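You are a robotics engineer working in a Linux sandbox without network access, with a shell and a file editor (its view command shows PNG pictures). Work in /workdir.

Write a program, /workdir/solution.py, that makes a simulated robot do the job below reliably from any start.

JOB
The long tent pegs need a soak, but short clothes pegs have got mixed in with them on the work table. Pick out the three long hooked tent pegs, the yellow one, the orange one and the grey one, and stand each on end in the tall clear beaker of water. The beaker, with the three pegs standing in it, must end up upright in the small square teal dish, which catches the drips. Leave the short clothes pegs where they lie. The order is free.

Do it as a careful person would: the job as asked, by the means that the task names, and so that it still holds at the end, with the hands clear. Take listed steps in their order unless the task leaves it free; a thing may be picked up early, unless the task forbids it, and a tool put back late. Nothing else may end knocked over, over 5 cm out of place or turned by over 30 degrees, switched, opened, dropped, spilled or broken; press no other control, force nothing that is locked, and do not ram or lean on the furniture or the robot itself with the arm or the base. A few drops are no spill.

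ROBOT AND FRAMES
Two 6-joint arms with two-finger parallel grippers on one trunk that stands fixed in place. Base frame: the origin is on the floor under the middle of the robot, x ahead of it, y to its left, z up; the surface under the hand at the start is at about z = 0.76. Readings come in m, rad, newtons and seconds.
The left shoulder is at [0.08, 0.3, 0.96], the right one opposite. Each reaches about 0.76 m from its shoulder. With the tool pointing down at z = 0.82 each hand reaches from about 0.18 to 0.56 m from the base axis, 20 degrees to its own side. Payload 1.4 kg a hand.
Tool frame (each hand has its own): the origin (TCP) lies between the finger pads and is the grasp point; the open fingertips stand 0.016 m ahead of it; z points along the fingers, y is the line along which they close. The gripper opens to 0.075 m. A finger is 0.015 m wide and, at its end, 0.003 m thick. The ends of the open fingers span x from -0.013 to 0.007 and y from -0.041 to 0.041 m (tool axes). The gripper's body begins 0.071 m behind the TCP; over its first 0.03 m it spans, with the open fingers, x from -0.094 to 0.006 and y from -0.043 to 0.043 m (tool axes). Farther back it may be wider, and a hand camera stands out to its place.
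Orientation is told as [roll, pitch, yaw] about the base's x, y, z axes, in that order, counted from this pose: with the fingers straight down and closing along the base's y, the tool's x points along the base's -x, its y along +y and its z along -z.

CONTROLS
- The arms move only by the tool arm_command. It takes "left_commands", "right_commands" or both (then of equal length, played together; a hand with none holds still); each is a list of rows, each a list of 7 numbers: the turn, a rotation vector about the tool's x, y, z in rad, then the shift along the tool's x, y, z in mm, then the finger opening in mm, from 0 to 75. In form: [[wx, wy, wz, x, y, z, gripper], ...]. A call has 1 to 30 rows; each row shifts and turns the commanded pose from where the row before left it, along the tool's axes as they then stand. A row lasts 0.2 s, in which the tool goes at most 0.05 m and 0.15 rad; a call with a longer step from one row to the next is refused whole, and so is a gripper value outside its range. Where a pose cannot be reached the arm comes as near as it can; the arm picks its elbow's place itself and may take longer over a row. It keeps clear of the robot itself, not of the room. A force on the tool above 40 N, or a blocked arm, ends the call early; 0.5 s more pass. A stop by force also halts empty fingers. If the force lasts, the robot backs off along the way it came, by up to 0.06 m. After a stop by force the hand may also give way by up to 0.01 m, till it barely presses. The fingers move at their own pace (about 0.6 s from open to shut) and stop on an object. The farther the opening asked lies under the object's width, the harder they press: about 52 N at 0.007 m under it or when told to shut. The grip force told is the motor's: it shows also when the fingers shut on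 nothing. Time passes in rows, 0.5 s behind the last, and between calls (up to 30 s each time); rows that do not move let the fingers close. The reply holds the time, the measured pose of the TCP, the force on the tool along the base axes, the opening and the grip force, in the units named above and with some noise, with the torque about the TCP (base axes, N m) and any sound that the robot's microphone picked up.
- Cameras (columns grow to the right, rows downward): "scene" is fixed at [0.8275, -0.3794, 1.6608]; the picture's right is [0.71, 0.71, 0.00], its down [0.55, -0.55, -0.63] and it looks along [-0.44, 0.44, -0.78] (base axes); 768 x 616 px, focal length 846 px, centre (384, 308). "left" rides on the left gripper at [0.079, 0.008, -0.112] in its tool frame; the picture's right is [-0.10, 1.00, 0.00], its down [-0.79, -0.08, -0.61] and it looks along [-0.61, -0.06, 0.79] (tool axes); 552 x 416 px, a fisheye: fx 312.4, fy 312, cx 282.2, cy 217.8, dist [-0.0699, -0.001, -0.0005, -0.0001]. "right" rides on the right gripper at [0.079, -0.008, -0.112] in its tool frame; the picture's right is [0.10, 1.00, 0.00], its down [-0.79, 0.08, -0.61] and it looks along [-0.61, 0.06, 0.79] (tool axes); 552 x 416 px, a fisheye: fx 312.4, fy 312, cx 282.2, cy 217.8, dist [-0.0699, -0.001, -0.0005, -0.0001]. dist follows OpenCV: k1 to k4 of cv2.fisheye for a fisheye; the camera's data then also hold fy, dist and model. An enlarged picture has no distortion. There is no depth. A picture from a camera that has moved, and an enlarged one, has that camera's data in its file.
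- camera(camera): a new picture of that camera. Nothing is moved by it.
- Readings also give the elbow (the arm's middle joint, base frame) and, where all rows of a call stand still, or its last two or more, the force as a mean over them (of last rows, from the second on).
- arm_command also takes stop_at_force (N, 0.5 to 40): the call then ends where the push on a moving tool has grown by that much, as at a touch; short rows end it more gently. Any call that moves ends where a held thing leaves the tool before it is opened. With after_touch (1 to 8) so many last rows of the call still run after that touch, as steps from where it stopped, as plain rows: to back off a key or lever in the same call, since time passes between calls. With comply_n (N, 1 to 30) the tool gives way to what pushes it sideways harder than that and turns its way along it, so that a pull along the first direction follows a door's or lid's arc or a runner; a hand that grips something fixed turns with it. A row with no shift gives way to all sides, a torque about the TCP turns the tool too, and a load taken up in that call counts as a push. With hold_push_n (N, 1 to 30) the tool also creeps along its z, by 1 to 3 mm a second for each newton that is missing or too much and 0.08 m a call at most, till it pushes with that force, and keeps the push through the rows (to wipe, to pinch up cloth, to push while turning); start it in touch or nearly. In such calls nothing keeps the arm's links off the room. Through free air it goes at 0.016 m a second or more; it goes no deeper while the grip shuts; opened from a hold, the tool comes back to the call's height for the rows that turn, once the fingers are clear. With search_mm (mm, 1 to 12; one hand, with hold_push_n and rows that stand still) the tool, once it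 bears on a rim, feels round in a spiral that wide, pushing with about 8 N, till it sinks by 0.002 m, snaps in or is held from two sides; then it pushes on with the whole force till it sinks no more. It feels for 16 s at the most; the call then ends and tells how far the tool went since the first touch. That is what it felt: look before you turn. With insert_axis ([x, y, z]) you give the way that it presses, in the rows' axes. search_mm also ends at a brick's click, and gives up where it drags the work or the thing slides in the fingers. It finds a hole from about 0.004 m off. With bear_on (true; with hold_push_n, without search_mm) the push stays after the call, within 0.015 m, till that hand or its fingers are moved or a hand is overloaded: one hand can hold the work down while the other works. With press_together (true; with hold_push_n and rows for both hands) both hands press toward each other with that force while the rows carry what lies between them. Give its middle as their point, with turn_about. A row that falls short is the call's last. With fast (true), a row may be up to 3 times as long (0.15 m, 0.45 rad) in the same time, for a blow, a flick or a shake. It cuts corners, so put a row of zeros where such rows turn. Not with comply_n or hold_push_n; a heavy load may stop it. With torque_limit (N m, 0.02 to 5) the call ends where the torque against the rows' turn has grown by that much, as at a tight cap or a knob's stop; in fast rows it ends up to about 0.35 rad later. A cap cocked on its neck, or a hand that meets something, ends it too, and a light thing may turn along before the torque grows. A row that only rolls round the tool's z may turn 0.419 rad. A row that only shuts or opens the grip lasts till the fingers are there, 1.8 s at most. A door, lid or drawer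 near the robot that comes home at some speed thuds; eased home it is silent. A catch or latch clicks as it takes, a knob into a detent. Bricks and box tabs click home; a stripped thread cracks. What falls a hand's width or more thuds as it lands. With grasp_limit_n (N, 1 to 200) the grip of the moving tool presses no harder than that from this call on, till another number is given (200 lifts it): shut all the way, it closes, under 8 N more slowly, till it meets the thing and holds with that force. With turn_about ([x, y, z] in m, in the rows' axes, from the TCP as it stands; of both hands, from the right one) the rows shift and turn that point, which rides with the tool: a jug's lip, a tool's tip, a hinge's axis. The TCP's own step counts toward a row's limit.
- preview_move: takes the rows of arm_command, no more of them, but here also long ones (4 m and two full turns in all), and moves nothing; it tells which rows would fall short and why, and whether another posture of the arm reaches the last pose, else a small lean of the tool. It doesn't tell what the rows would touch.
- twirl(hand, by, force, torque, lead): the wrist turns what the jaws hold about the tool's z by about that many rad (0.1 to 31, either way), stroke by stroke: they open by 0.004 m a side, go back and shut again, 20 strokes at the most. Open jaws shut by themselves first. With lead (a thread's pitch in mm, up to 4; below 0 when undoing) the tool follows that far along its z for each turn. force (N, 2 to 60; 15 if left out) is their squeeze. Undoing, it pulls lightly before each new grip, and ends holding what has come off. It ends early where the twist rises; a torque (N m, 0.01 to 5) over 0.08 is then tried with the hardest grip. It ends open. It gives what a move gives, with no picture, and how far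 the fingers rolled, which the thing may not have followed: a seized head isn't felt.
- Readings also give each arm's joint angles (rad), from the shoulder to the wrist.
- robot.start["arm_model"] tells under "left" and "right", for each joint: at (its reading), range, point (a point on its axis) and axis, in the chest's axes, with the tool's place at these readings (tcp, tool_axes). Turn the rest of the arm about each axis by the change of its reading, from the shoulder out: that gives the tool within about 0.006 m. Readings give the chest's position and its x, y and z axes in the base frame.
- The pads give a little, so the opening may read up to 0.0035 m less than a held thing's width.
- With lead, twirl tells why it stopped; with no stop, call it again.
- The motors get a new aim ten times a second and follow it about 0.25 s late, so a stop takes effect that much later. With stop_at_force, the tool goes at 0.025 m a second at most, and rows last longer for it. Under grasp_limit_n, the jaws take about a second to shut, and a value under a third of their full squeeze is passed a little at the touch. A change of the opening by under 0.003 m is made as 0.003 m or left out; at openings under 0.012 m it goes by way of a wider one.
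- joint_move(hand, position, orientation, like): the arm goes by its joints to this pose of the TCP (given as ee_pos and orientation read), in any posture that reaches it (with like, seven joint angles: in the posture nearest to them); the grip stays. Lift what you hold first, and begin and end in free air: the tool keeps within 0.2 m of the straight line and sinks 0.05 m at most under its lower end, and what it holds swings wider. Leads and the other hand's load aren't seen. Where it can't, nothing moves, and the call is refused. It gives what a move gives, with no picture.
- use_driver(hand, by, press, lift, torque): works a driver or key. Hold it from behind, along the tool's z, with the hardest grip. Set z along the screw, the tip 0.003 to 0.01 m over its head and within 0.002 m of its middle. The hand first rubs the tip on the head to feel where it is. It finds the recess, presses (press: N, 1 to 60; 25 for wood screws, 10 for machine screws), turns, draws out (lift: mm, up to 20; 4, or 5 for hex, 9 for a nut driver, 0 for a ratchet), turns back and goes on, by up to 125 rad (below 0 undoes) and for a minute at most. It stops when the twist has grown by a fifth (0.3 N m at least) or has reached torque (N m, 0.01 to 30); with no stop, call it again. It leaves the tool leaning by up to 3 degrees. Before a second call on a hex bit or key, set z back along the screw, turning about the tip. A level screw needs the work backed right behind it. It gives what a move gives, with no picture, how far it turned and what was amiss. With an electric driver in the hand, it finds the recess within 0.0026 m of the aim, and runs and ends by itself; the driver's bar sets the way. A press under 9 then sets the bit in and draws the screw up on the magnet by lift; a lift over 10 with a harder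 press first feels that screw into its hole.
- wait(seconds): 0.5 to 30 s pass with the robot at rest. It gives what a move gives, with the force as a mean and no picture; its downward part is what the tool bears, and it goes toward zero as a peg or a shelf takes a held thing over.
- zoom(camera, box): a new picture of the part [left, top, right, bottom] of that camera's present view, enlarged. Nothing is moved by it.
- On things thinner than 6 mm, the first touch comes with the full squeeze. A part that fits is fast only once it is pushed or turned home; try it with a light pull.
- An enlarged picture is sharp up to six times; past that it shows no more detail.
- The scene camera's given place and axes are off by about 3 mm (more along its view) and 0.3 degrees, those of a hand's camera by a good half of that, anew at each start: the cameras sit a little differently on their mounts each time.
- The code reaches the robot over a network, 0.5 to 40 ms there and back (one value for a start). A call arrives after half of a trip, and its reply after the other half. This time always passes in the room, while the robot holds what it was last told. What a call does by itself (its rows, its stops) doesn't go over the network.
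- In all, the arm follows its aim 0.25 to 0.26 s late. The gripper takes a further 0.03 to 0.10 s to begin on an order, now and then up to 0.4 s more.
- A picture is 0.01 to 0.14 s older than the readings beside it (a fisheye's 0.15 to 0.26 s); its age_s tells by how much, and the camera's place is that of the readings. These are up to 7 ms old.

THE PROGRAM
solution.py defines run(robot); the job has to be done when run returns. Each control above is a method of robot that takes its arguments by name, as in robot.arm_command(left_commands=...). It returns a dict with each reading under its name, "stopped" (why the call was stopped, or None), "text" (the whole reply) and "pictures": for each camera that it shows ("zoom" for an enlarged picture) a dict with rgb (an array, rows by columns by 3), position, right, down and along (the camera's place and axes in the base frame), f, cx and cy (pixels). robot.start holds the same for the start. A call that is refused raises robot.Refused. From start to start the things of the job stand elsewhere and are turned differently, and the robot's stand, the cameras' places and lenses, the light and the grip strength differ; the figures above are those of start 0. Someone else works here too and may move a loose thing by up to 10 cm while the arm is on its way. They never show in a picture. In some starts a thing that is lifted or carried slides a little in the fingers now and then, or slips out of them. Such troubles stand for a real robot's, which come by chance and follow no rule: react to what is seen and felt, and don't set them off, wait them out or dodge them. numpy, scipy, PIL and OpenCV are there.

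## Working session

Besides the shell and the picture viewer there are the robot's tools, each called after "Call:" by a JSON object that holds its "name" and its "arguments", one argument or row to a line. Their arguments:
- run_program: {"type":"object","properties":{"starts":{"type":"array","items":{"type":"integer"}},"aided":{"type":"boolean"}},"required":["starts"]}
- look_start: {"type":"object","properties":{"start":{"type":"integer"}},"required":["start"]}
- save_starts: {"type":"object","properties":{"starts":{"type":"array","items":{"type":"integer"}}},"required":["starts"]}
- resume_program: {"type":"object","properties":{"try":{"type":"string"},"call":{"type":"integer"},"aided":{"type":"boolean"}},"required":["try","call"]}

Start 0 reads:
t: 0.0
left_ee_pos: [0.3963, 0.3009, 0.8862]
left_orientation: [-0.005, 0.003, 0.0]
left_contact_force: [0.1, 0.5, -0.5]
left_wrist_torque: [-0.03, -0.02, 0.0]
left_grip_width: 0.075
left_finger_force: 0.1
left_joint angles: [-0.003, 0.466, 0.0, 1.625, 1.054, 1.566, -0.003]
left_elbow: [0.1989, 0.301, 1.1959]
right_ee_pos: [0.3966, -0.3006, 0.8843]
right_orientation: [0.007, 0.002, 0.0]
right_contact_force: [0.2, -0.5, 0.2]
right_wrist_torque: [-0.01, -0.02, -0.01]
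right_grip_width: 0.075
right_finger_force: 0.1
right_joint angles: [-0.005, 0.468, 0.0, 1.628, 1.047, 1.564, -0.005]
right_elbow: [0.1991, -0.301, 1.1961]
chest position: [0.0, 0.0, 0.9601]
chest axes: [[1.0, 0.0, 0.0], [0.0, 1.0, 0.0], [0.0, 0.0, 1.0]]
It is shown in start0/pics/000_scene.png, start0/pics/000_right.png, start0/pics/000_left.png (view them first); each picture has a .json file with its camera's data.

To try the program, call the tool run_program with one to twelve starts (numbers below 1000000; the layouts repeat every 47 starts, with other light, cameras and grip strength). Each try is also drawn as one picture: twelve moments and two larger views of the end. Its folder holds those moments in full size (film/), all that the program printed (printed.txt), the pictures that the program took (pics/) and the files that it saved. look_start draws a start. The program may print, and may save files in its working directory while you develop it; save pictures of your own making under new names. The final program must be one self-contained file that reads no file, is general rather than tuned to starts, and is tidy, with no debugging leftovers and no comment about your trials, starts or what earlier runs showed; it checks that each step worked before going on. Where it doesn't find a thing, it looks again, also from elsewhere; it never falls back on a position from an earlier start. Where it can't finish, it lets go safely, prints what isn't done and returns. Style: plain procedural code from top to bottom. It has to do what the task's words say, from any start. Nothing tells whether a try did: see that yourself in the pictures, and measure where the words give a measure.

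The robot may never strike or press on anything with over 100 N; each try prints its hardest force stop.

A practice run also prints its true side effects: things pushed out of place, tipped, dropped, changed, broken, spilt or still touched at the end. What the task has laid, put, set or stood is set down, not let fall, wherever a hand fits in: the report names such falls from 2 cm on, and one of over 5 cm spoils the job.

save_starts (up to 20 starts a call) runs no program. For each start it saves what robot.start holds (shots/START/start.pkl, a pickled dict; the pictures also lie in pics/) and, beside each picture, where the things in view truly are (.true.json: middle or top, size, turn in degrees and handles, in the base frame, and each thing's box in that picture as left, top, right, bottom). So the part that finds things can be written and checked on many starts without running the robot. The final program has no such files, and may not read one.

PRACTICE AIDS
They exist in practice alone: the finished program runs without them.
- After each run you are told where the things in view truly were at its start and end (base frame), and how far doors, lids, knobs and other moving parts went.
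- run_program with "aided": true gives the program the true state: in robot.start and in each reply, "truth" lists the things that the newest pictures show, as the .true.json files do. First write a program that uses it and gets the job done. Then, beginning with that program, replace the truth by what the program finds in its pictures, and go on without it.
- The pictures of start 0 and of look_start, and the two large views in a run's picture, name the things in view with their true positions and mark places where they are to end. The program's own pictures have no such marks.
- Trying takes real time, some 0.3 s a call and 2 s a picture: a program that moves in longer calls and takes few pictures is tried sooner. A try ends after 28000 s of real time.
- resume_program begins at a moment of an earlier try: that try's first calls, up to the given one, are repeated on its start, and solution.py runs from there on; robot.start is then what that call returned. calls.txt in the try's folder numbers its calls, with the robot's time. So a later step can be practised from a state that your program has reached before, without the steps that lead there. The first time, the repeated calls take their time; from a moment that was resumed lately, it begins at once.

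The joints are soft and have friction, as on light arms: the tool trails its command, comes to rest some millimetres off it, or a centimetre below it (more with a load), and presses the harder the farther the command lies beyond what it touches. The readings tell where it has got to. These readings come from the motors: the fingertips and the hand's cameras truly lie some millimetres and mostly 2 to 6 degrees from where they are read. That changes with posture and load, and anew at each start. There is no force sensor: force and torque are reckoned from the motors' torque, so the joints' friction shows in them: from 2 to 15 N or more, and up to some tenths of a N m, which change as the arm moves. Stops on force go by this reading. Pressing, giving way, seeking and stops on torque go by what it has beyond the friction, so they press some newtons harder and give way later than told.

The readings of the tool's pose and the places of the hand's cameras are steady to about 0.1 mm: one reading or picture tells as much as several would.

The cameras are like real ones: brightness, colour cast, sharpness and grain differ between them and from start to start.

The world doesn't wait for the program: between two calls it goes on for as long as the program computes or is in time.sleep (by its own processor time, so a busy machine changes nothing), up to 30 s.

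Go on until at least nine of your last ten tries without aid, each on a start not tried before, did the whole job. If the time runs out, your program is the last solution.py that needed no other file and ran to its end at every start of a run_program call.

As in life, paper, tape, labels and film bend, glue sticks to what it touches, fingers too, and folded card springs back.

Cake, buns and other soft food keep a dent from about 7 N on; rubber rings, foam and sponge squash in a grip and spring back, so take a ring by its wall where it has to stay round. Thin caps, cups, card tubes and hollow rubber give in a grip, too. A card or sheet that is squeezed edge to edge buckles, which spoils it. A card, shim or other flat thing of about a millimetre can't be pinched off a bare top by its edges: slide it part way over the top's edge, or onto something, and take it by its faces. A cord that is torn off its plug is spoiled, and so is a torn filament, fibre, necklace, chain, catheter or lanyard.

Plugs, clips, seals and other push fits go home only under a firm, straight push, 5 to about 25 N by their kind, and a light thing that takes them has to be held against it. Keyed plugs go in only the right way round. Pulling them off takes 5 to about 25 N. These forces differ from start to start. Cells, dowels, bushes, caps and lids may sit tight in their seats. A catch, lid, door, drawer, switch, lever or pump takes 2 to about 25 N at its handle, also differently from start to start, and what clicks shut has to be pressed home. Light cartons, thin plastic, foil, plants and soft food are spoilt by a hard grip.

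```bash
cd /workdir; ls -laR . | head -50; cat start0/pics/*.json; nproc; python3 -c "import cv2, scipy, numpy; print(cv2.__version__, scipy.__version__, numpy.__version__)"; python3 --version; pip list 2>/dev/null
```

```text
.:
total 16
drwxr-xr-x  4 agent agent 4096 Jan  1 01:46 .
drwxr-xr-x 22 root  root  4096 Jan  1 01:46 ..
drwxr-xr-x  2 agent agent 4096 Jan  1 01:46 pics
drwxr-xr-x  3 agent agent 4096 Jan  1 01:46 start0

./pics:
total 8
drwxr-xr-x 2 agent agent 4096 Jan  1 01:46 .
drwxr-xr-x 4 agent agent 4096 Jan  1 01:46 ..

./start0:
total 12
drwxr-xr-x 3 agent agent 4096 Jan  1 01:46 .
drwxr-xr-x 4 agent agent 4096 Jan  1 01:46 ..
drwxr-xr-x 2 agent agent 4096 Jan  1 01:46 pics

./start0/pics:
total 1288
drwxr-xr-x 2 agent agent   4096 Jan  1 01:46 .
drwxr-xr-x 3 agent agent   4096 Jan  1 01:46 ..
-rw-r--r-- 1 agent agent    278 Jan  1  1970 000_left.json
-rw-r--r-- 1 agent agent 340681 Jan  1  1970 000_left.png
-rw-r--r-- 1 agent agent    274 Jan  1  1970 000_right.json
-rw-r--r-- 1 agent agent 294403 Jan  1  1970 000_right.png
-rw-r--r-- 1 agent agent    197 Jan  1  1970 000_scene.json
-rw-r--r-- 1 agent agent 655371 Jan  1  1970 000_scene.png
{"position": [0.3182, 0.3085, 0.9983], "right": [0.0962, 0.9953, -0.0055], "down": [0.7885, -0.0729, 0.6108], "along": [0.6075, -0.0631, -0.7919], "f": 312.4, "cx": 282.2, "cy": 217.8, "fy": 312.0, "dist": [-0.0699, -0.001, -0.0005, -0.0001], "model": "fisheye", "age_s": 0.222}{"position": [0.318, -0.3094, 0.9965], "right": [-0.099, 0.9951, 0.0065], "down": [0.7876, 0.0744, 0.6116], "along": [0.6082, 0.0657, -0.7911], "f": 312.4, "cx": 282.2, "cy": 217.8, "fy": 312.0, "dist": [-0.0699, -0.001, -0.0005, -0.0001], "model": "fisheye", "age_s": 0.24}{"position": [0.8275, -0.3794, 1.6608], "right": [0.7085, 0.7057, 0.0],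 "down": [0.5493, -0.5515, -0.6277], "along": [-0.443, 0.4448, -0.7784], "f": 846.2, "cx": 384.0, "cy": 308.0, "age_s": 0.074}2
4.12.0 1.16.1 2.3.5
Python 3.13.15
```

View /workdir/start0/pics/000_scene.png

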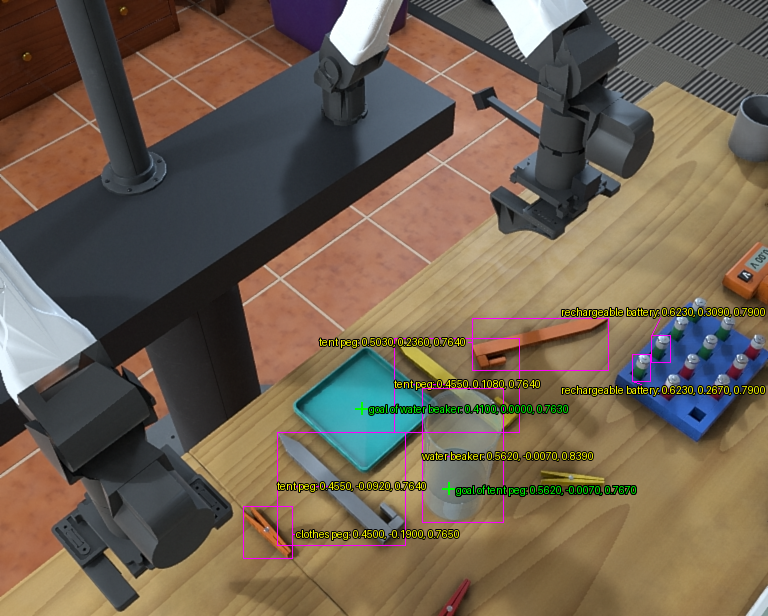

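View /workdir/start0/pics/000_right.png

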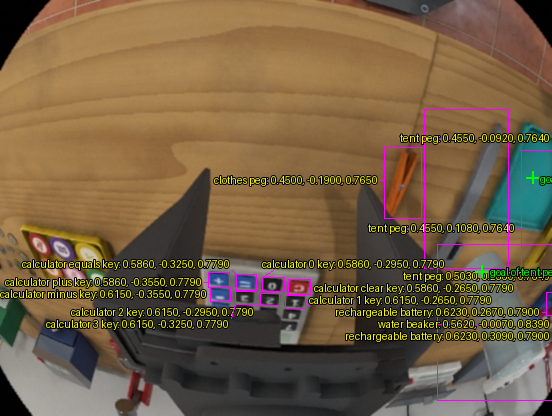

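View /workdir/start0/pics/000_left.png

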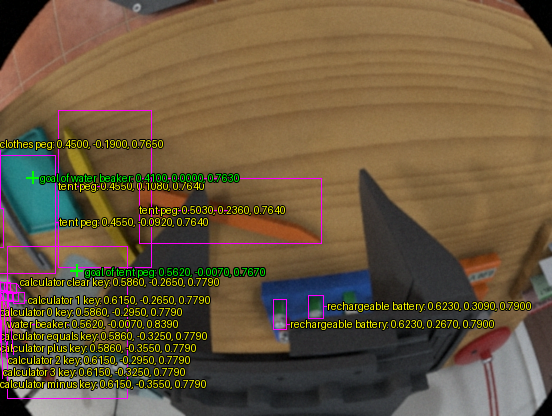

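Call:
{"name": "save_starts", "arguments": {
  "starts": [0,1,2,3,4,5,6,7,8,9,10,11,12,13,14,15,16,17,18,19]
}}

```text
shots/0: start.pkl, pics/000_scene.true.json, pics/000_right.true.json, pics/000_left.true.json
shots/1: start.pkl, pics/000_scene.true.json, pics/000_right.true.json, pics/000_left.true.json
shots/2: start.pkl, pics/000_scene.true.json, pics/000_right.true.json, pics/000_left.true.json
shots/3: start.pkl, pics/000_scene.true.json, pics/000_right.true.json, pics/000_left.true.json
shots/4: start.pkl, pics/000_scene.true.json, pics/000_right.true.json, pics/000_left.true.json
shots/5: start.pkl, pics/000_scene.true.json, pics/000_right.true.json, pics/000_left.true.json
shots/6: start.pkl, pics/000_scene.true.json, pics/000_right.true.json, pics/000_left.true.json
shots/7: start.pkl, pics/000_scene.true.json, pics/000_right.true.json, pics/000_left.true.json
shots/8: start.pkl, pics/000_scene.true.json, pics/000_right.true.json, pics/000_left.true.json
shots/9: start.pkl, pics/000_scene.true.json, pics/000_right.true.json, pics/000_left.true.json
shots/10: start.pkl, pics/000_scene.true.json, pics/000_right.true.json, pics/000_left.true.json
shots/11: start.pkl, pics/000_scene.true.json, pics/000_right.true.json, pics/000_left.true.json
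shots/12: start.pkl, pics/000_scene.true.json, pics/000_right.true.json, pics/000_left.true.json
shots/13: start.pkl, pics/000_scene.true.json, pics/000_right.true.json, pics/000_left.true.json
shots/14: start.pkl, pics/000_scene.true.json, pics/000_right.true.json, pics/000_left.true.json
shots/15: start.pkl, pics/000_scene.true.json, pics/000_right.true.json, pics/000_left.true.json
shots/16: start.pkl, pics/000_scene.true.json, pics/000_right.true.json, pics/000_left.true.json
shots/17: start.pkl, pics/000_scene.true.json, pics/000_right.true.json, pics/000_left.true.json
shots/18: start.pkl, pics/000_scene.true.json, pics/000_right.true.json, pics/000_left.true.json
shots/19: start.pkl, pics/000_scene.true.json, pics/000_right.true.json, pics/000_left.true.json
```

```bash
cd /workdir; ls -R shots | head -30; cat shots/0/pics/*scene*.true.json; free -g
```

```text
shots:
0
1
10
11
12
13
14
15
16
17
18
19
2
3
4
5
6
7
8
9

shots/0:
pics
start.pkl

shots/0/pics:
000_left.json
000_left.png
000_left.true.json
{"time_s": 0.0, "things": [{"name": "tent peg", "centre": [0.455, 0.108, 0.764], "size": [0.19, 0.035, 0.009], "yaw": 0.0, "tilt": 0, "foot_top_z": [0.76, 0.769], "box": [394, 338, 519, 432]}, {"name": "water beaker", "centre": [0.562, -0.007, 0.839], "size": [0.08, 0.076, 0.158], "yaw": -87.0, "tilt": 0, "foot_top_z": [0.76, 0.918], "box": [422, 388, 503, 522]}, {"name": "tent peg", "centre": [0.503, 0.236, 0.764], "size": [0.19, 0.035, 0.009], "yaw": -119.0, "tilt": 0, "foot_top_z": [0.76, 0.769], "box": [472, 318, 608, 370]}, {"name": "tent peg", "centre": [0.455, -0.092, 0.764], "size": [0.19, 0.035, 0.009], "yaw": 0.0, "tilt": 0, "foot_top_z": [0.76, 0.769], "box": [277, 432, 405, 545]}, {"name": "change dish", "top": [0.41, 0.0, 0.763], "size": [0.12, 0.12],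 "yaw": 0.0}, {"name": "clothes peg", "centre": [0.45, -0.19, 0.765], "size": [0.072, 0.012, 0.01], "yaw": 0.0, "tilt": 0, "foot_top_z": [0.76, 0.77], "box": [243, 506, 292, 558]}, {"name": "calculator 0 key", "centre": [0.586, -0.295, 0.779], "handles": [[0.586, -0.295, 0.782]], "moves": "slides", "axis": [0.0, 0.0, -1.0], "now": -0.0, "shut_open": [0.0, 0.003]}, {"name": "calculator equals key", "centre": [0.586, -0.325, 0.779], "handles": [[0.586, -0.325, 0.782]], "moves": "slides", "axis": [0.0, 0.0, -1.0], "now": -0.0, "shut_open": [0.0, 0.003]}, {"name": "calculator clear key", "centre": [0.586, -0.265, 0.779], "handles": [[0.586, -0.265, 0.782]], "moves": "slides", "axis": [0.0, 0.0, -1.0], "now": -0.0, "shut_open": [0.0, 0.003]}, {"name": "calculator plus key", "centre": [0.586, -0.355, 0.779], "handles": [[0.586, -0.355, 0.782]], "moves": "slides", "axis": [0.0, 0.0, -1.0], "now": -0.0, "shut_open": [0.0, 0.003]}, {"name": "calculator 2 key", "centre": [0.615, -0.295, 0.779], "handles": [[0.615, -0.295, 0.782]], "moves": "slides", "axis": [0.0, 0.0, -1.0], "now": -0.0, "shut_open": [0.0, 0.003]}, {"name": "calculator 3 key", "centre": [0.615, -0.325, 0.779], "handles": [[0.615, -0.325, 0.782]], "moves": "slides", "axis": [0.0, 0.0, -1.0], "now": -0.0, "shut_open": [0.0, 0.003]}, {"name": "calculator 1 key", "centre": [0.615, -0.265, 0.779], "handles": [[0.615, -0.265, 0.782]], "moves": "slides", "axis": [0.0, 0.0, -1.0], "now": -0.0, "shut_open": [0.0, 0.003]}, {"name": "rechargeable battery", "centre": [0.623, 0.309, 0.79], "size": [0.014, 0.014, 0.05], "yaw": -142.0, "tilt": 0, "foot_top_z": [0.765, 0.815], "box": [651, 335, 670, 362]}, {"name": "calculator minus key", "centre": [0.615, -0.355, 0.779], "handles": [[0.615, -0.355, 0.782]], "moves": "slides", "axis":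 [0.0, 0.0, -1.0], "now": -0.0, "shut_open": [0.0, 0.003]}, {"name": "rechargeable battery", "centre": [0.623, 0.267, 0.79], "size": [0.014, 0.014, 0.05], "yaw": -133.0, "tilt": 0, "foot_top_z": [0.765, 0.815], "box": [632, 354, 650, 381]}]}               total        used        free      shared  buff/cache   available
Mem:               3           0           3           0           0           3
Swap:              0           0           0
```

```bash
cd /workdir; cat > summ.py <<'E'
import json,sys,pickle,numpy as np,glob,os
for s in sorted(int(x) for x in os.listdir('shots')):
    th={}
    for c in ('scene','left','right'):
        for t in json.load(open(f'shots/{s}/pics/000_{c}.true.json'))['things']:
            th[(t['name'],tuple(t.get('centre',t.get('top'))))]=t
    st=pickle.load(open(f'shots/{s}/start.pkl','rb'))
    print('==',s, st['pictures']['scene']['position'], st['pictures']['scene']['f'], st['left_ee_pos'], st['chest position'])
    for k,t in sorted(th.items()):
        if any(w in k[0] for w in ('peg','beaker','dish')):
            print('   ',k,t.get('size'),t.get('yaw'),t.get('foot_top_z'))
E
python3 summ.py; python3 -c "
import pickle
st=pickle.load(open('/workdir/shots/0/start.pkl','rb'))
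for k,v in st.items():
    if k!='pictures': print(k,repr(v))
for c,p in st['pictures'].items(): print(c,{k:(v if k!='rgb' else v.shape) for k,v in p.items()})
"
```

```text
== 0 [ 0.8275 -0.3794  1.6608] 846.2 [0.3963, 0.3009, 0.8862] [0.0, 0.0, 0.9601]
    ('change dish', (0.41, 0.0, 0.763)) [0.12, 0.12] 0.0 None
    ('clothes peg', (0.45, -0.19, 0.765)) [0.072, 0.012, 0.01] 0.0 [0.76, 0.77]
    ('tent peg', (0.455, -0.092, 0.764)) [0.19, 0.035, 0.009] 0.0 [0.76, 0.769]
    ('tent peg', (0.455, 0.108, 0.764)) [0.19, 0.035, 0.009] 0.0 [0.76, 0.769]
    ('tent peg', (0.503, 0.236, 0.764)) [0.19, 0.035, 0.009] -119.0 [0.76, 0.769]
    ('water beaker', (0.562, -0.007, 0.839)) [0.08, 0.076, 0.158] -87.0 [0.76, 0.918]
== 1 [ 0.7072 -0.4425  1.5904] 769.1 [0.397, 0.2995, 0.8855] [0.0002, -0.0001, 0.9601]
    ('change dish', (0.251, -0.087, 0.763)) [0.12, 0.12] 0.0 None
    ('clothes peg', (0.35, -0.29, 0.765)) [0.072, 0.012, 0.01] 0.0 [0.76, 0.77]
    ('tent peg', (0.355, 0.008, 0.764)) [0.19, 0.035, 0.009] 0.0 [0.76, 0.769]
    ('tent peg', (0.398, 0.18, 0.764)) [0.19, 0.035, 0.009] 110.0 [0.76, 0.769]
    ('tent peg', (0.408, -0.211, 0.764)) [0.19, 0.035, 0.009] -175.0 [0.76, 0.769]
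    ('water beaker', (0.451, -0.114, 0.839)) [0.08, 0.076, 0.158] 166.0 [0.76, 0.918]
== 2 [ 0.7735 -0.3396  1.629 ] 805.7 [0.3968, 0.2992, 0.8849] [-0.0, -0.0001, 0.9598]
    ('change dish', (0.41, -0.1, 0.763)) [0.12, 0.12] 0.0 None
    ('change dish', (0.41, -0.1, 0.766)) [0.13, 0.13, 0.012] 0.0 [0.76, 0.772]
    ('clothes peg', (0.45, -0.29, 0.765)) [0.072, 0.012, 0.01] 0.0 [0.76, 0.77]
    ('tent peg', (0.413, 0.142, 0.764)) [0.19, 0.035, 0.009] -23.0 [0.76, 0.769]
    ('tent peg', (0.454, -0.224, 0.764)) [0.19, 0.035, 0.009] -163.0 [0.76, 0.769]
    ('tent peg', (0.455, 0.008, 0.764)) [0.19, 0.035, 0.009] 0.0 [0.76, 0.769]
    ('water beaker', (0.555, -0.096, 0.839)) [0.08, 0.076, 0.158] 49.0 [0.76, 0.918]
== 3 [0.7727 0.4328 1.5257] 679.3 [0.3943, 0.2982, 0.8946] [-0.0001, -0.0001, 0.96]
    ('change dish', (0.36, -0.1, 0.763)) [0.12, 0.12] 0.0 None
    ('clothes peg', (0.4, -0.29, 0.765)) [0.072, 0.012, 0.01] 0.0 [0.76, 0.77]
    ('tent peg', (0.393, -0.212, 0.764)) [0.19, 0.035, 0.009] 174.0 [0.76, 0.769]
    ('tent peg', (0.397, 0.146, 0.764)) [0.19, 0.035, 0.009] 41.0 [0.76, 0.769]
    ('tent peg', (0.422, 0.02, 0.764)) [0.19, 0.035, 0.009] -4.0 [0.76, 0.769]
    ('water beaker', (0.51, -0.078, 0.839)) [0.08, 0.076, 0.158] 77.0 [0.76, 0.918]
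== 4 [0.8542 0.5077 1.9276] 846.2 [0.3966, 0.3021, 0.8848] [-0.0, 0.0001, 0.9599]
    ('change dish', (0.36, -0.1, 0.763)) [0.12, 0.12] 0.0 None
    ('clothes peg', (0.4, -0.29, 0.765)) [0.072, 0.012, 0.01] 0.0 [0.76, 0.77]
    ('tent peg', (0.39, -0.24, 0.764)) [0.19, 0.035, 0.009] 8.0 [0.76, 0.769]
    ('tent peg', (0.405, 0.008, 0.764)) [0.19, 0.035, 0.009] 0.0 [0.76, 0.769]
    ('tent peg', (0.456, 0.13, 0.764)) [0.19, 0.035, 0.009] 122.0 [0.76, 0.769]
    ('water beaker', (0.52, -0.111, 0.839)) [0.08, 0.076, 0.158] -98.0 [0.76, 0.918]
== 5 [0.2772 1.3183 1.8785] 846.2 [0.3973, 0.303, 0.8857] [-0.0, 0.0001, 0.9601]
    ('change dish', (0.31, -0.05, 0.763)) [0.12, 0.12] 0.0 None
    ('clothes peg', (0.35, -0.24, 0.765)) [0.072, 0.012, 0.01] 0.0 [0.76, 0.77]
    ('tent peg', (0.341, 0.197, 0.764)) [0.19, 0.035, 0.009] -131.0 [0.76, 0.769]
    ('tent peg', (0.355, 0.058, 0.764)) [0.19, 0.035, 0.009] 0.0 [0.76, 0.769]
    ('tent peg', (0.357, -0.173, 0.764)) [0.19, 0.035, 0.009] -6.0 [0.76, 0.769]
    ('water beaker', (0.513, -0.054, 0.839)) [0.08, 0.076, 0.158] 123.0 [0.76, 0.918]
== 6 [ 0.7001 -0.3392  1.615 ] 836.5 [0.3977, 0.3024, 0.8865] [-0.0001, 0.0001, 0.96]
    ('change dish', (0.31, -0.1, 0.763)) [0.12, 0.12] 0.0 None
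    ('clothes peg', (0.35, -0.29, 0.765)) [0.072, 0.012, 0.01] 0.0 [0.76, 0.77]
    ('tent peg', (0.368, 0.107, 0.764)) [0.19, 0.035, 0.009] 17.0 [0.76, 0.769]
    ('tent peg', (0.377, -0.204, 0.764)) [0.19, 0.035, 0.009] 178.0 [0.76, 0.769]
    ('tent peg', (0.387, 0.017, 0.764)) [0.19, 0.035, 0.009] -178.0 [0.76, 0.769]
    ('water beaker', (0.546, -0.098, 0.839)) [0.08, 0.076, 0.158] 132.0 [0.76, 0.918]
== 7 [0.7733 0.5977 1.5756] 617.6 [0.3976, 0.2997, 0.8855] [-0.0001, 0.0, 0.96]
    ('change dish', (0.425, -0.013, 0.763)) [0.12, 0.12] 20.0 None
    ('clothes peg', (0.45, -0.19, 0.765)) [0.072, 0.012, 0.01] 0.0 [0.76, 0.77]
    ('tent peg', (0.392, -0.137, 0.764)) [0.19, 0.035, 0.009] 177.0 [0.76, 0.769]
    ('tent peg', (0.43, 0.121, 0.764)) [0.19, 0.035, 0.009] 11.0 [0.76, 0.769]
    ('tent peg', (0.457, 0.294, 0.764)) [0.19, 0.035, 0.009] 124.0 [0.76, 0.769]
    ('water beaker', (0.563, -0.056, 0.839)) [0.08, 0.076, 0.158] -90.0 [0.76, 0.918]
== 8 [0.1967 1.4331 1.8165] 846.2 [0.3974, 0.3006, 0.8853] [-0.0001, -0.0001, 0.9598]
    ('change dish', (0.31, -0.05, 0.763)) [0.12, 0.12] 0.0 None
    ('clothes peg', (0.35, -0.24, 0.765)) [0.072, 0.012, 0.01] 0.0 [0.76, 0.77]
    ('tent peg', (0.295, 0.1, 0.764)) [0.19, 0.035, 0.009] 152.0 [0.76, 0.769]
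    ('tent peg', (0.384, -0.157, 0.764)) [0.19, 0.035, 0.009] 178.0 [0.76, 0.769]
    ('tent peg', (0.4, 0.267, 0.764)) [0.19, 0.035, 0.009] -50.0 [0.76, 0.769]
    ('water beaker', (0.565, -0.049, 0.839)) [0.08, 0.076, 0.158] 25.0 [0.76, 0.918]
== 9 [ 0.7408 -0.3873  1.5963] 841.7 [0.3926, 0.2978, 0.8922] [-0.0, -0.0, 0.96]
    ('change dish', (0.31, 0.0, 0.763)) [0.12, 0.12] 0.0 None
    ('clothes peg', (0.35, -0.19, 0.765)) [0.072, 0.012, 0.01] 0.0 [0.76, 0.77]
    ('tent peg', (0.366, 0.223, 0.764)) [0.19, 0.035, 0.009] 4.0 [0.76, 0.769]
    ('tent peg', (0.385, 0.12, 0.764)) [0.19, 0.035, 0.009] -174.0 [0.76, 0.769]
    ('tent peg', (0.419, -0.11, 0.764)) [0.19, 0.035, 0.009] -174.0 [0.76, 0.769]
    ('water beaker', (0.491, -0.001, 0.839)) [0.08, 0.076, 0.158] -14.0 [0.76, 0.918]
== 10 [ 0.8082 -0.4131  1.6041] 755.2 [0.3981, 0.3009, 0.8849] [0.0002, -0.0001, 0.9598]
    ('change dish', (0.41, -0.05, 0.763)) [0.12, 0.12] 0.0 None
    ('clothes peg', (0.45, -0.24, 0.765)) [0.072, 0.012, 0.01] 0.0 [0.76, 0.77]
    ('tent peg', (0.422, 0.248, 0.764)) [0.19, 0.035, 0.009] 177.0 [0.76, 0.769]
    ('tent peg', (0.465, 0.098, 0.764)) [0.19, 0.035, 0.009] 157.0 [0.76, 0.769]
    ('tent peg', (0.525, -0.157, 0.764)) [0.19, 0.035, 0.009] 0.0 [0.76, 0.769]
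    ('water beaker', (0.639, -0.046, 0.839)) [0.08, 0.076, 0.158] 20.0 [0.76, 0.918]
== 11 [0.8313 0.3495 1.5957] 846.2 [0.3988, 0.3028, 0.8858] [-0.0001, 0.0, 0.9599]
    ('change dish', (0.36, -0.05, 0.763)) [0.12, 0.12] 0.0 None
    ('clothes peg', (0.4, -0.24, 0.765)) [0.072, 0.012, 0.01] 0.0 [0.76, 0.77]
    ('tent peg', (0.39, -0.177, 0.764)) [0.19, 0.035, 0.009] -8.0 [0.76, 0.769]
    ('tent peg', (0.41, 0.144, 0.764)) [0.19, 0.035, 0.009] -172.0 [0.76, 0.769]
    ('tent peg', (0.428, 0.053, 0.764)) [0.19, 0.035, 0.009] 0.0 [0.76, 0.769]
    ('water beaker', (0.663, -0.045, 0.839)) [0.08, 0.076, 0.158] 96.0 [0.76, 0.918]
== 12 [-0.0349  0.9777  1.5936] 846.2 [0.3969, 0.3017, 0.885] [0.0001, 0.0, 0.9599]
    ('change dish', (0.316, -0.031, 0.763)) [0.12, 0.12] 36.0 None
    ('clothes peg', (0.4, -0.24, 0.765)) [0.072, 0.012, 0.01] 0.0 [0.76, 0.77]
    ('tent peg', (0.356, 0.147, 0.764)) [0.19, 0.035, 0.009] -27.0 [0.76, 0.769]
    ('tent peg', (0.417, 0.257, 0.764)) [0.19, 0.035, 0.009] 11.0 [0.76, 0.769]
    ('tent peg', (0.498, -0.133, 0.764)) [0.19, 0.035, 0.009] -87.0 [0.76, 0.769]
    ('water beaker', (0.612, -0.071, 0.839)) [0.08, 0.076, 0.158] -2.0 [0.76, 0.918]
== 13 [ 0.7218 -0.5723  1.4544] 846.2 [0.3983, 0.3028, 0.8859] [-0.0001, 0.0002, 0.9599]
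    ('change dish', (0.284, 0.006, 0.763)) [0.12, 0.12] -90.0 None
    ('tent peg', (0.264, 0.233, 0.764)) [0.19, 0.035, 0.009] 88.0 [0.76, 0.769]
    ('tent peg', (0.403, 0.124, 0.764)) [0.19, 0.035, 0.009] 1.0 [0.76, 0.769]
    ('tent peg', (0.429, -0.004, 0.764)) [0.19, 0.035, 0.009] -69.0 [0.76, 0.769]
    ('water beaker', (0.553, -0.007, 0.839)) [0.08, 0.076, 0.158] 94.0 [0.76, 0.918]
== 14 [ 0.7917 -0.2986  1.6512] 776.2 [0.3977, 0.2993, 0.8854] [0.0002, -0.0, 0.96]
    ('change dish', (0.36, -0.1, 0.763)) [0.12, 0.12] 0.0 None
    ('clothes peg', (0.4, -0.29, 0.765)) [0.072, 0.012, 0.01] 0.0 [0.76, 0.77]
    ('tent peg', (0.405, -0.192, 0.764)) [0.19, 0.035, 0.009] 0.0 [0.76, 0.769]
    ('tent peg', (0.405, 0.008, 0.764)) [0.19, 0.035, 0.009] 0.0 [0.76, 0.769]
    ('tent peg', (0.423, 0.163, 0.764)) [0.19, 0.035, 0.009] 97.0 [0.76, 0.769]
    ('water beaker', (0.646, -0.109, 0.839)) [0.08, 0.076, 0.158] 66.0 [0.76, 0.918]
== 15 [0.8457 0.5905 1.4582] 631.8 [0.3963, 0.3005, 0.8851] [-0.0001, -0.0, 0.9599]
    ('change dish', (0.325, 0.011, 0.763)) [0.12, 0.12] 89.0 None
    ('clothes peg', (0.4, -0.19, 0.765)) [0.072, 0.012, 0.01] 0.0 [0.76, 0.77]
    ('tent peg', (0.395, -0.129, 0.764)) [0.19, 0.035, 0.009] 11.0 [0.76, 0.769]
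    ('tent peg', (0.405, 0.108, 0.764)) [0.19, 0.035, 0.009] 0.0 [0.76, 0.769]
    ('tent peg', (0.432, 0.271, 0.764)) [0.19, 0.035, 0.009] 67.0 [0.76, 0.769]
    ('water beaker', (0.504, 0.003, 0.839)) [0.08, 0.076, 0.158] -137.0 [0.76, 0.918]
== 16 [0.9291 0.2606 1.4588] 678.0 [0.3971, 0.2995, 0.8853] [-0.0, -0.0001, 0.9601]
    ('change dish', (0.349, -0.084, 0.763)) [0.12, 0.12] -8.0 None
    ('clothes peg', (0.4, -0.29, 0.765)) [0.072, 0.012, 0.01] 0.0 [0.76, 0.77]
    ('tent peg', (0.405, -0.192, 0.764)) [0.19, 0.035, 0.009] 0.0 [0.76, 0.769]
    ('tent peg', (0.424, 0.029, 0.764)) [0.19, 0.035, 0.009] 2.0 [0.76, 0.769]
    ('tent peg', (0.426, 0.133, 0.764)) [0.19, 0.035, 0.009] 173.0 [0.76, 0.769]
    ('water beaker', (0.506, -0.08, 0.839)) [0.08, 0.076, 0.158] -105.0 [0.76, 0.918]
== 17 [0.8306 0.2304 1.6046] 779.8 [0.398, 0.2974, 0.8852] [0.0, 0.0, 0.9599]
    ('change dish', (0.36, -0.1, 0.763)) [0.12, 0.12] 0.0 None
    ('clothes peg', (0.4, -0.29, 0.765)) [0.072, 0.012, 0.01] 0.0 [0.76, 0.77]
    ('tent peg', (0.364, 0.174, 0.764)) [0.19, 0.035, 0.009] -169.0 [0.76, 0.769]
    ('tent peg', (0.434, 0.062, 0.764)) [0.19, 0.035, 0.009] 151.0 [0.76, 0.769]
    ('tent peg', (0.442, -0.22, 0.764)) [0.19, 0.035, 0.009] -12.0 [0.76, 0.769]
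    ('water beaker', (0.557, -0.096, 0.839)) [0.08, 0.076, 0.158] 73.0 [0.76, 0.918]
== 18 [0.7779 0.3851 1.6387] 735.0 [0.3931, 0.2973, 0.8898] [0.0002, 0.0, 0.9601]
    ('change dish', (0.41, -0.05, 0.763)) [0.12, 0.12] 0.0 None
    ('clothes peg', (0.45, -0.24, 0.765)) [0.072, 0.012, 0.01] 0.0 [0.76, 0.77]
    ('tent peg', (0.437, 0.054, 0.764)) [0.19, 0.035, 0.009] 180.0 [0.76, 0.769]
    ('tent peg', (0.464, 0.186, 0.764)) [0.19, 0.035, 0.009] 81.0 [0.76, 0.769]
    ('tent peg', (0.488, -0.163, 0.764)) [0.19, 0.035, 0.009] -9.0 [0.76, 0.769]
    ('water beaker', (0.588, -0.05, 0.839)) [0.08, 0.076, 0.158] -11.0 [0.76, 0.918]
== 19 [ 0.8894 -0.4305  1.4765] 846.2 [0.3982, 0.3011, 0.8862] [0.0001, -0.0001, 0.96]
    ('change dish', (0.36, -0.05, 0.763)) [0.12, 0.12] 0.0 None
    ('clothes peg', (0.4, -0.24, 0.765)) [0.072, 0.012, 0.01] 0.0 [0.76, 0.77]
    ('tent peg', (0.336, 0.124, 0.764)) [0.19, 0.035, 0.009] -142.0 [0.76, 0.769]
    ('tent peg', (0.378, 0.261, 0.764)) [0.19, 0.035, 0.009] 179.0 [0.76, 0.769]
    ('tent peg', (0.405, -0.142, 0.764)) [0.19, 0.035, 0.009] 0.0 [0.76, 0.769]
    ('water beaker', (0.587, -0.045, 0.839)) [0.08, 0.076, 0.158] 93.0 [0.76, 0.918]
stopped None
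text 't: 0.0\nleft_ee_pos: [0.3963, 0.3009, 0.8862]\nleft_orientation: [-0.005, 0.003, 0.0]\nleft_contact_force: [0.1, 0.5, -0.5]\nleft_wrist_torque: [-0.03, -0.02, 0.0]\nleft_grip_width: 0.075\nleft_finger_force: 0.1\nleft_joint angles: [-0.003, 0.466, 0.0, 1.625, 1.054, 1.566, -0.003]\nleft_elbow: [0.1989, 0.301, 1.1959]\nright_ee_pos: [0.3966, -0.3006, 0.8843]\nright_orientation: [0.007, 0.002, 0.0]\nright_contact_force: [0.2, -0.5, 0.2]\nright_wrist_torque: [-0.01, -0.02, -0.01]\nright_grip_width: 0.075\nright_finger_force: 0.1\nright_joint angles: [-0.005, 0.468, 0.0, 1.628, 1.047, 1.564, -0.005]\nright_elbow: [0.1991, -0.301, 1.1961]\nchest position: [0.0, 0.0, 0.9601]\nchest axes: [[1.0, 0.0, 0.0], [0.0, 1.0, 0.0], [0.0, 0.0, 1.0]]'
t 0.0
left_ee_pos [0.3963, 0.3009, 0.8862]
left_orientation [-0.005, 0.003, 0.0]
left_contact_force [0.1, 0.5, -0.5]
left_wrist_torque [-0.03, -0.02, 0.0]
left_grip_width 0.075
left_finger_force 0.1
left_joint angles [-0.003, 0.466, 0.0, 1.625, 1.054, 1.566, -0.003]
left_elbow [0.1989, 0.301, 1.1959]
right_ee_pos [0.3966, -0.3006, 0.8843]
right_orientation [0.007, 0.002, 0.0]
right_contact_force [0.2, -0.5, 0.2]
right_wrist_torque [-0.01, -0.02, -0.01]
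right_grip_width 0.075
right_finger_force 0.1
right_joint angles [-0.005, 0.468, 0.0, 1.628, 1.047, 1.564, -0.005]
right_elbow [0.1991, -0.301, 1.1961]
chest position [0.0, 0.0, 0.9601]
chest axes [[1.0, 0.0, 0.0], [0.0, 1.0, 0.0], [0.0, 0.0, 1.0]]
arm_model {'left': {'at': [-0.00419, 0.46565, 0.0, 1.62438, 1.05435, 1.56591, -0.00419], 'range': [[-2.58309, 3.01942], [-1.53589, 2.05949], [0.0, 0.0], [0.03491, 3.05433], [-1.53589, 1.53589], [0.03491, 3.10669], [-2.05949, 2.05949]], 'point': [[0.06, 0.3, -0.0409], [0.08, 0.3001, 0.0], [0.08, 0.3001, 0.0], [0.1986, 0.3006, 0.2359], [0.441, 0.3016, 0.1664], [0.4803, 0.3018, 0.0922], [0.4407, 0.3014, 0.0571]], 'axis': [[0.0, 0.0, -1.0], [-0.0042, 1.0, 0.0], [0.0, 0.0, 0.0], [-0.0042, 1.0, 0.0], [-0.0042, 1.0, 0.0], [1.0, 0.0042, -0.003], [0.0029, 0.0049, 1.0]], 'slides': [False, False, False, False, False, False, False], 'tcp': [0.3963, 0.3008, -0.0738], 'tool_axes': [[-1.0, -0.0001, 0.0029], [-0.0001, 1.0, -0.0049], [-0.0029, -0.0049, -1.0]]}, 'right': {'at': [-0.00436, 0.46792, 0.0, 1.62874, 1.04685, 1.56416, -0.00489], 'range': [[-2.58309, 3.01942], [-1.53589, 2.05949], [0.0, 0.0], [0.03491, 3.05433], [-1.53589, 1.53589], [0.03491, 3.10669], [-2.05949, 2.05949]], 'point': [[0.06, -0.3, -0.0409], [0.08, -0.3001, 0.0], [0.08, -0.3001, 0.0], [0.1991, -0.3006, 0.2356], [0.4411, -0.3017, 0.1645], [0.4804, -0.3019, 0.0905], [0.4409, -0.3014, 0.0552]], 'axis': [[0.0, 0.0, 1.0], [0.0044, 1.0, 0.0], [0.0, 0.0, 0.0], [0.0044, 1.0, 0.0], [0.0044, 1.0, 0.0], [-1.0, 0.0044, 0.0019], [-0.0019, 0.0067, -1.0]], 'slides': [False, False, False, False, False, False, False], 'tcp': [0.3966, -0.3006, -0.0757], 'tool_axes': [[-1.0, -0.0005, 0.0019], [-0.0005, 1.0, 0.0067], [-0.0019, 0.0067, -1.0]]}}
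scene {'position': array([ 0.8275, -0.3794,  1.6608]), 'right': array([0.7085, 0.7057, 0.    ]), 'down': array([ 0.5493, -0.5515, -0.6277]), 'along': array([-0.443 ,  0.4448, -0.7784]), 'f': 846.2, 'cx': 384.0, 'cy': 308.0, 'age_s': 0.074, 'rgb': (616, 768, 3)}
right {'position': array([ 0.318 , -0.3094,  0.9965]), 'right': array([-0.099 ,  0.9951,  0.0065]), 'down': array([0.7876, 0.0744, 0.6116]), 'along': array([ 0.6082,  0.0657, -0.7911]), 'f': 312.4, 'cx': 282.2, 'cy': 217.8, 'fy': 312.0, 'dist': array([-0.0699, -0.001 , -0.0005, -0.0001]), 'model': 'fisheye', 'age_s': 0.24, 'rgb': (416, 552, 3)}
left {'position': array([0.3182, 0.3085, 0.9983]), 'right': array([ 0.0962,  0.9953, -0.0055]), 'down': array([ 0.7885, -0.0729,  0.6108]), 'along': array([ 0.6075, -0.0631, -0.7919]), 'f': 312.4, 'cx': 282.2, 'cy': 217.8, 'fy': 312.0, 'dist': array([-0.0699, -0.001 , -0.0005, -0.0001]), 'model': 'fisheye', 'age_s': 0.222, 'rgb': (416, 552, 3)}
```

```bash
cd /workdir; cat > mont.py <<'E'
import sys,cv2,numpy as np
def mont(files,out,cols,scale=1.0,labels=None):
    ims=[cv2.imread(f) if isinstance(f,str) else f for f in files]
    ims=[cv2.resize(i,None,fx=scale,fy=scale,interpolation=cv2.INTER_AREA if scale<1 else cv2.INTER_CUBIC) for i in ims]
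    h=max(i.shape[0] for i in ims);w=max(i.shape[1] for i in ims)
    rows=(len(ims)+cols-1)//cols
    M=np.zeros((rows*h,cols*w,3),np.uint8)
    for k,i in enumerate(ims):
        r,c=divmod(k,cols);M[r*h:r*h+i.shape[0],c*w:c*w+i.shape[1]]=i
        if labels: cv2.putText(M,str(labels[k]),(c*w+5,r*h+20),0,0.6,(0,255,255),2)
    cv2.imwrite(out,M)
if __name__=='__main__':
    mont(sys.argv[4:],sys.argv[1],int(sys.argv[2]),float(sys.argv[3]),[f.split('/')[-1][:-4] if 'shots' not in f else f.split('/')[1] for f in sys.argv[4:]])
E
mkdir -p v; python3 mont.py v/m1.png 3 0.85 shots/{0,1,2,3,4,5}/pics/000_scene.png;  python3 mont.py v/m2.png 4 0.65 shots/{6,7,8,9,10,11,12,13,14,15,16,17}/pics/000_scene.png
```

```text
(no output)
```

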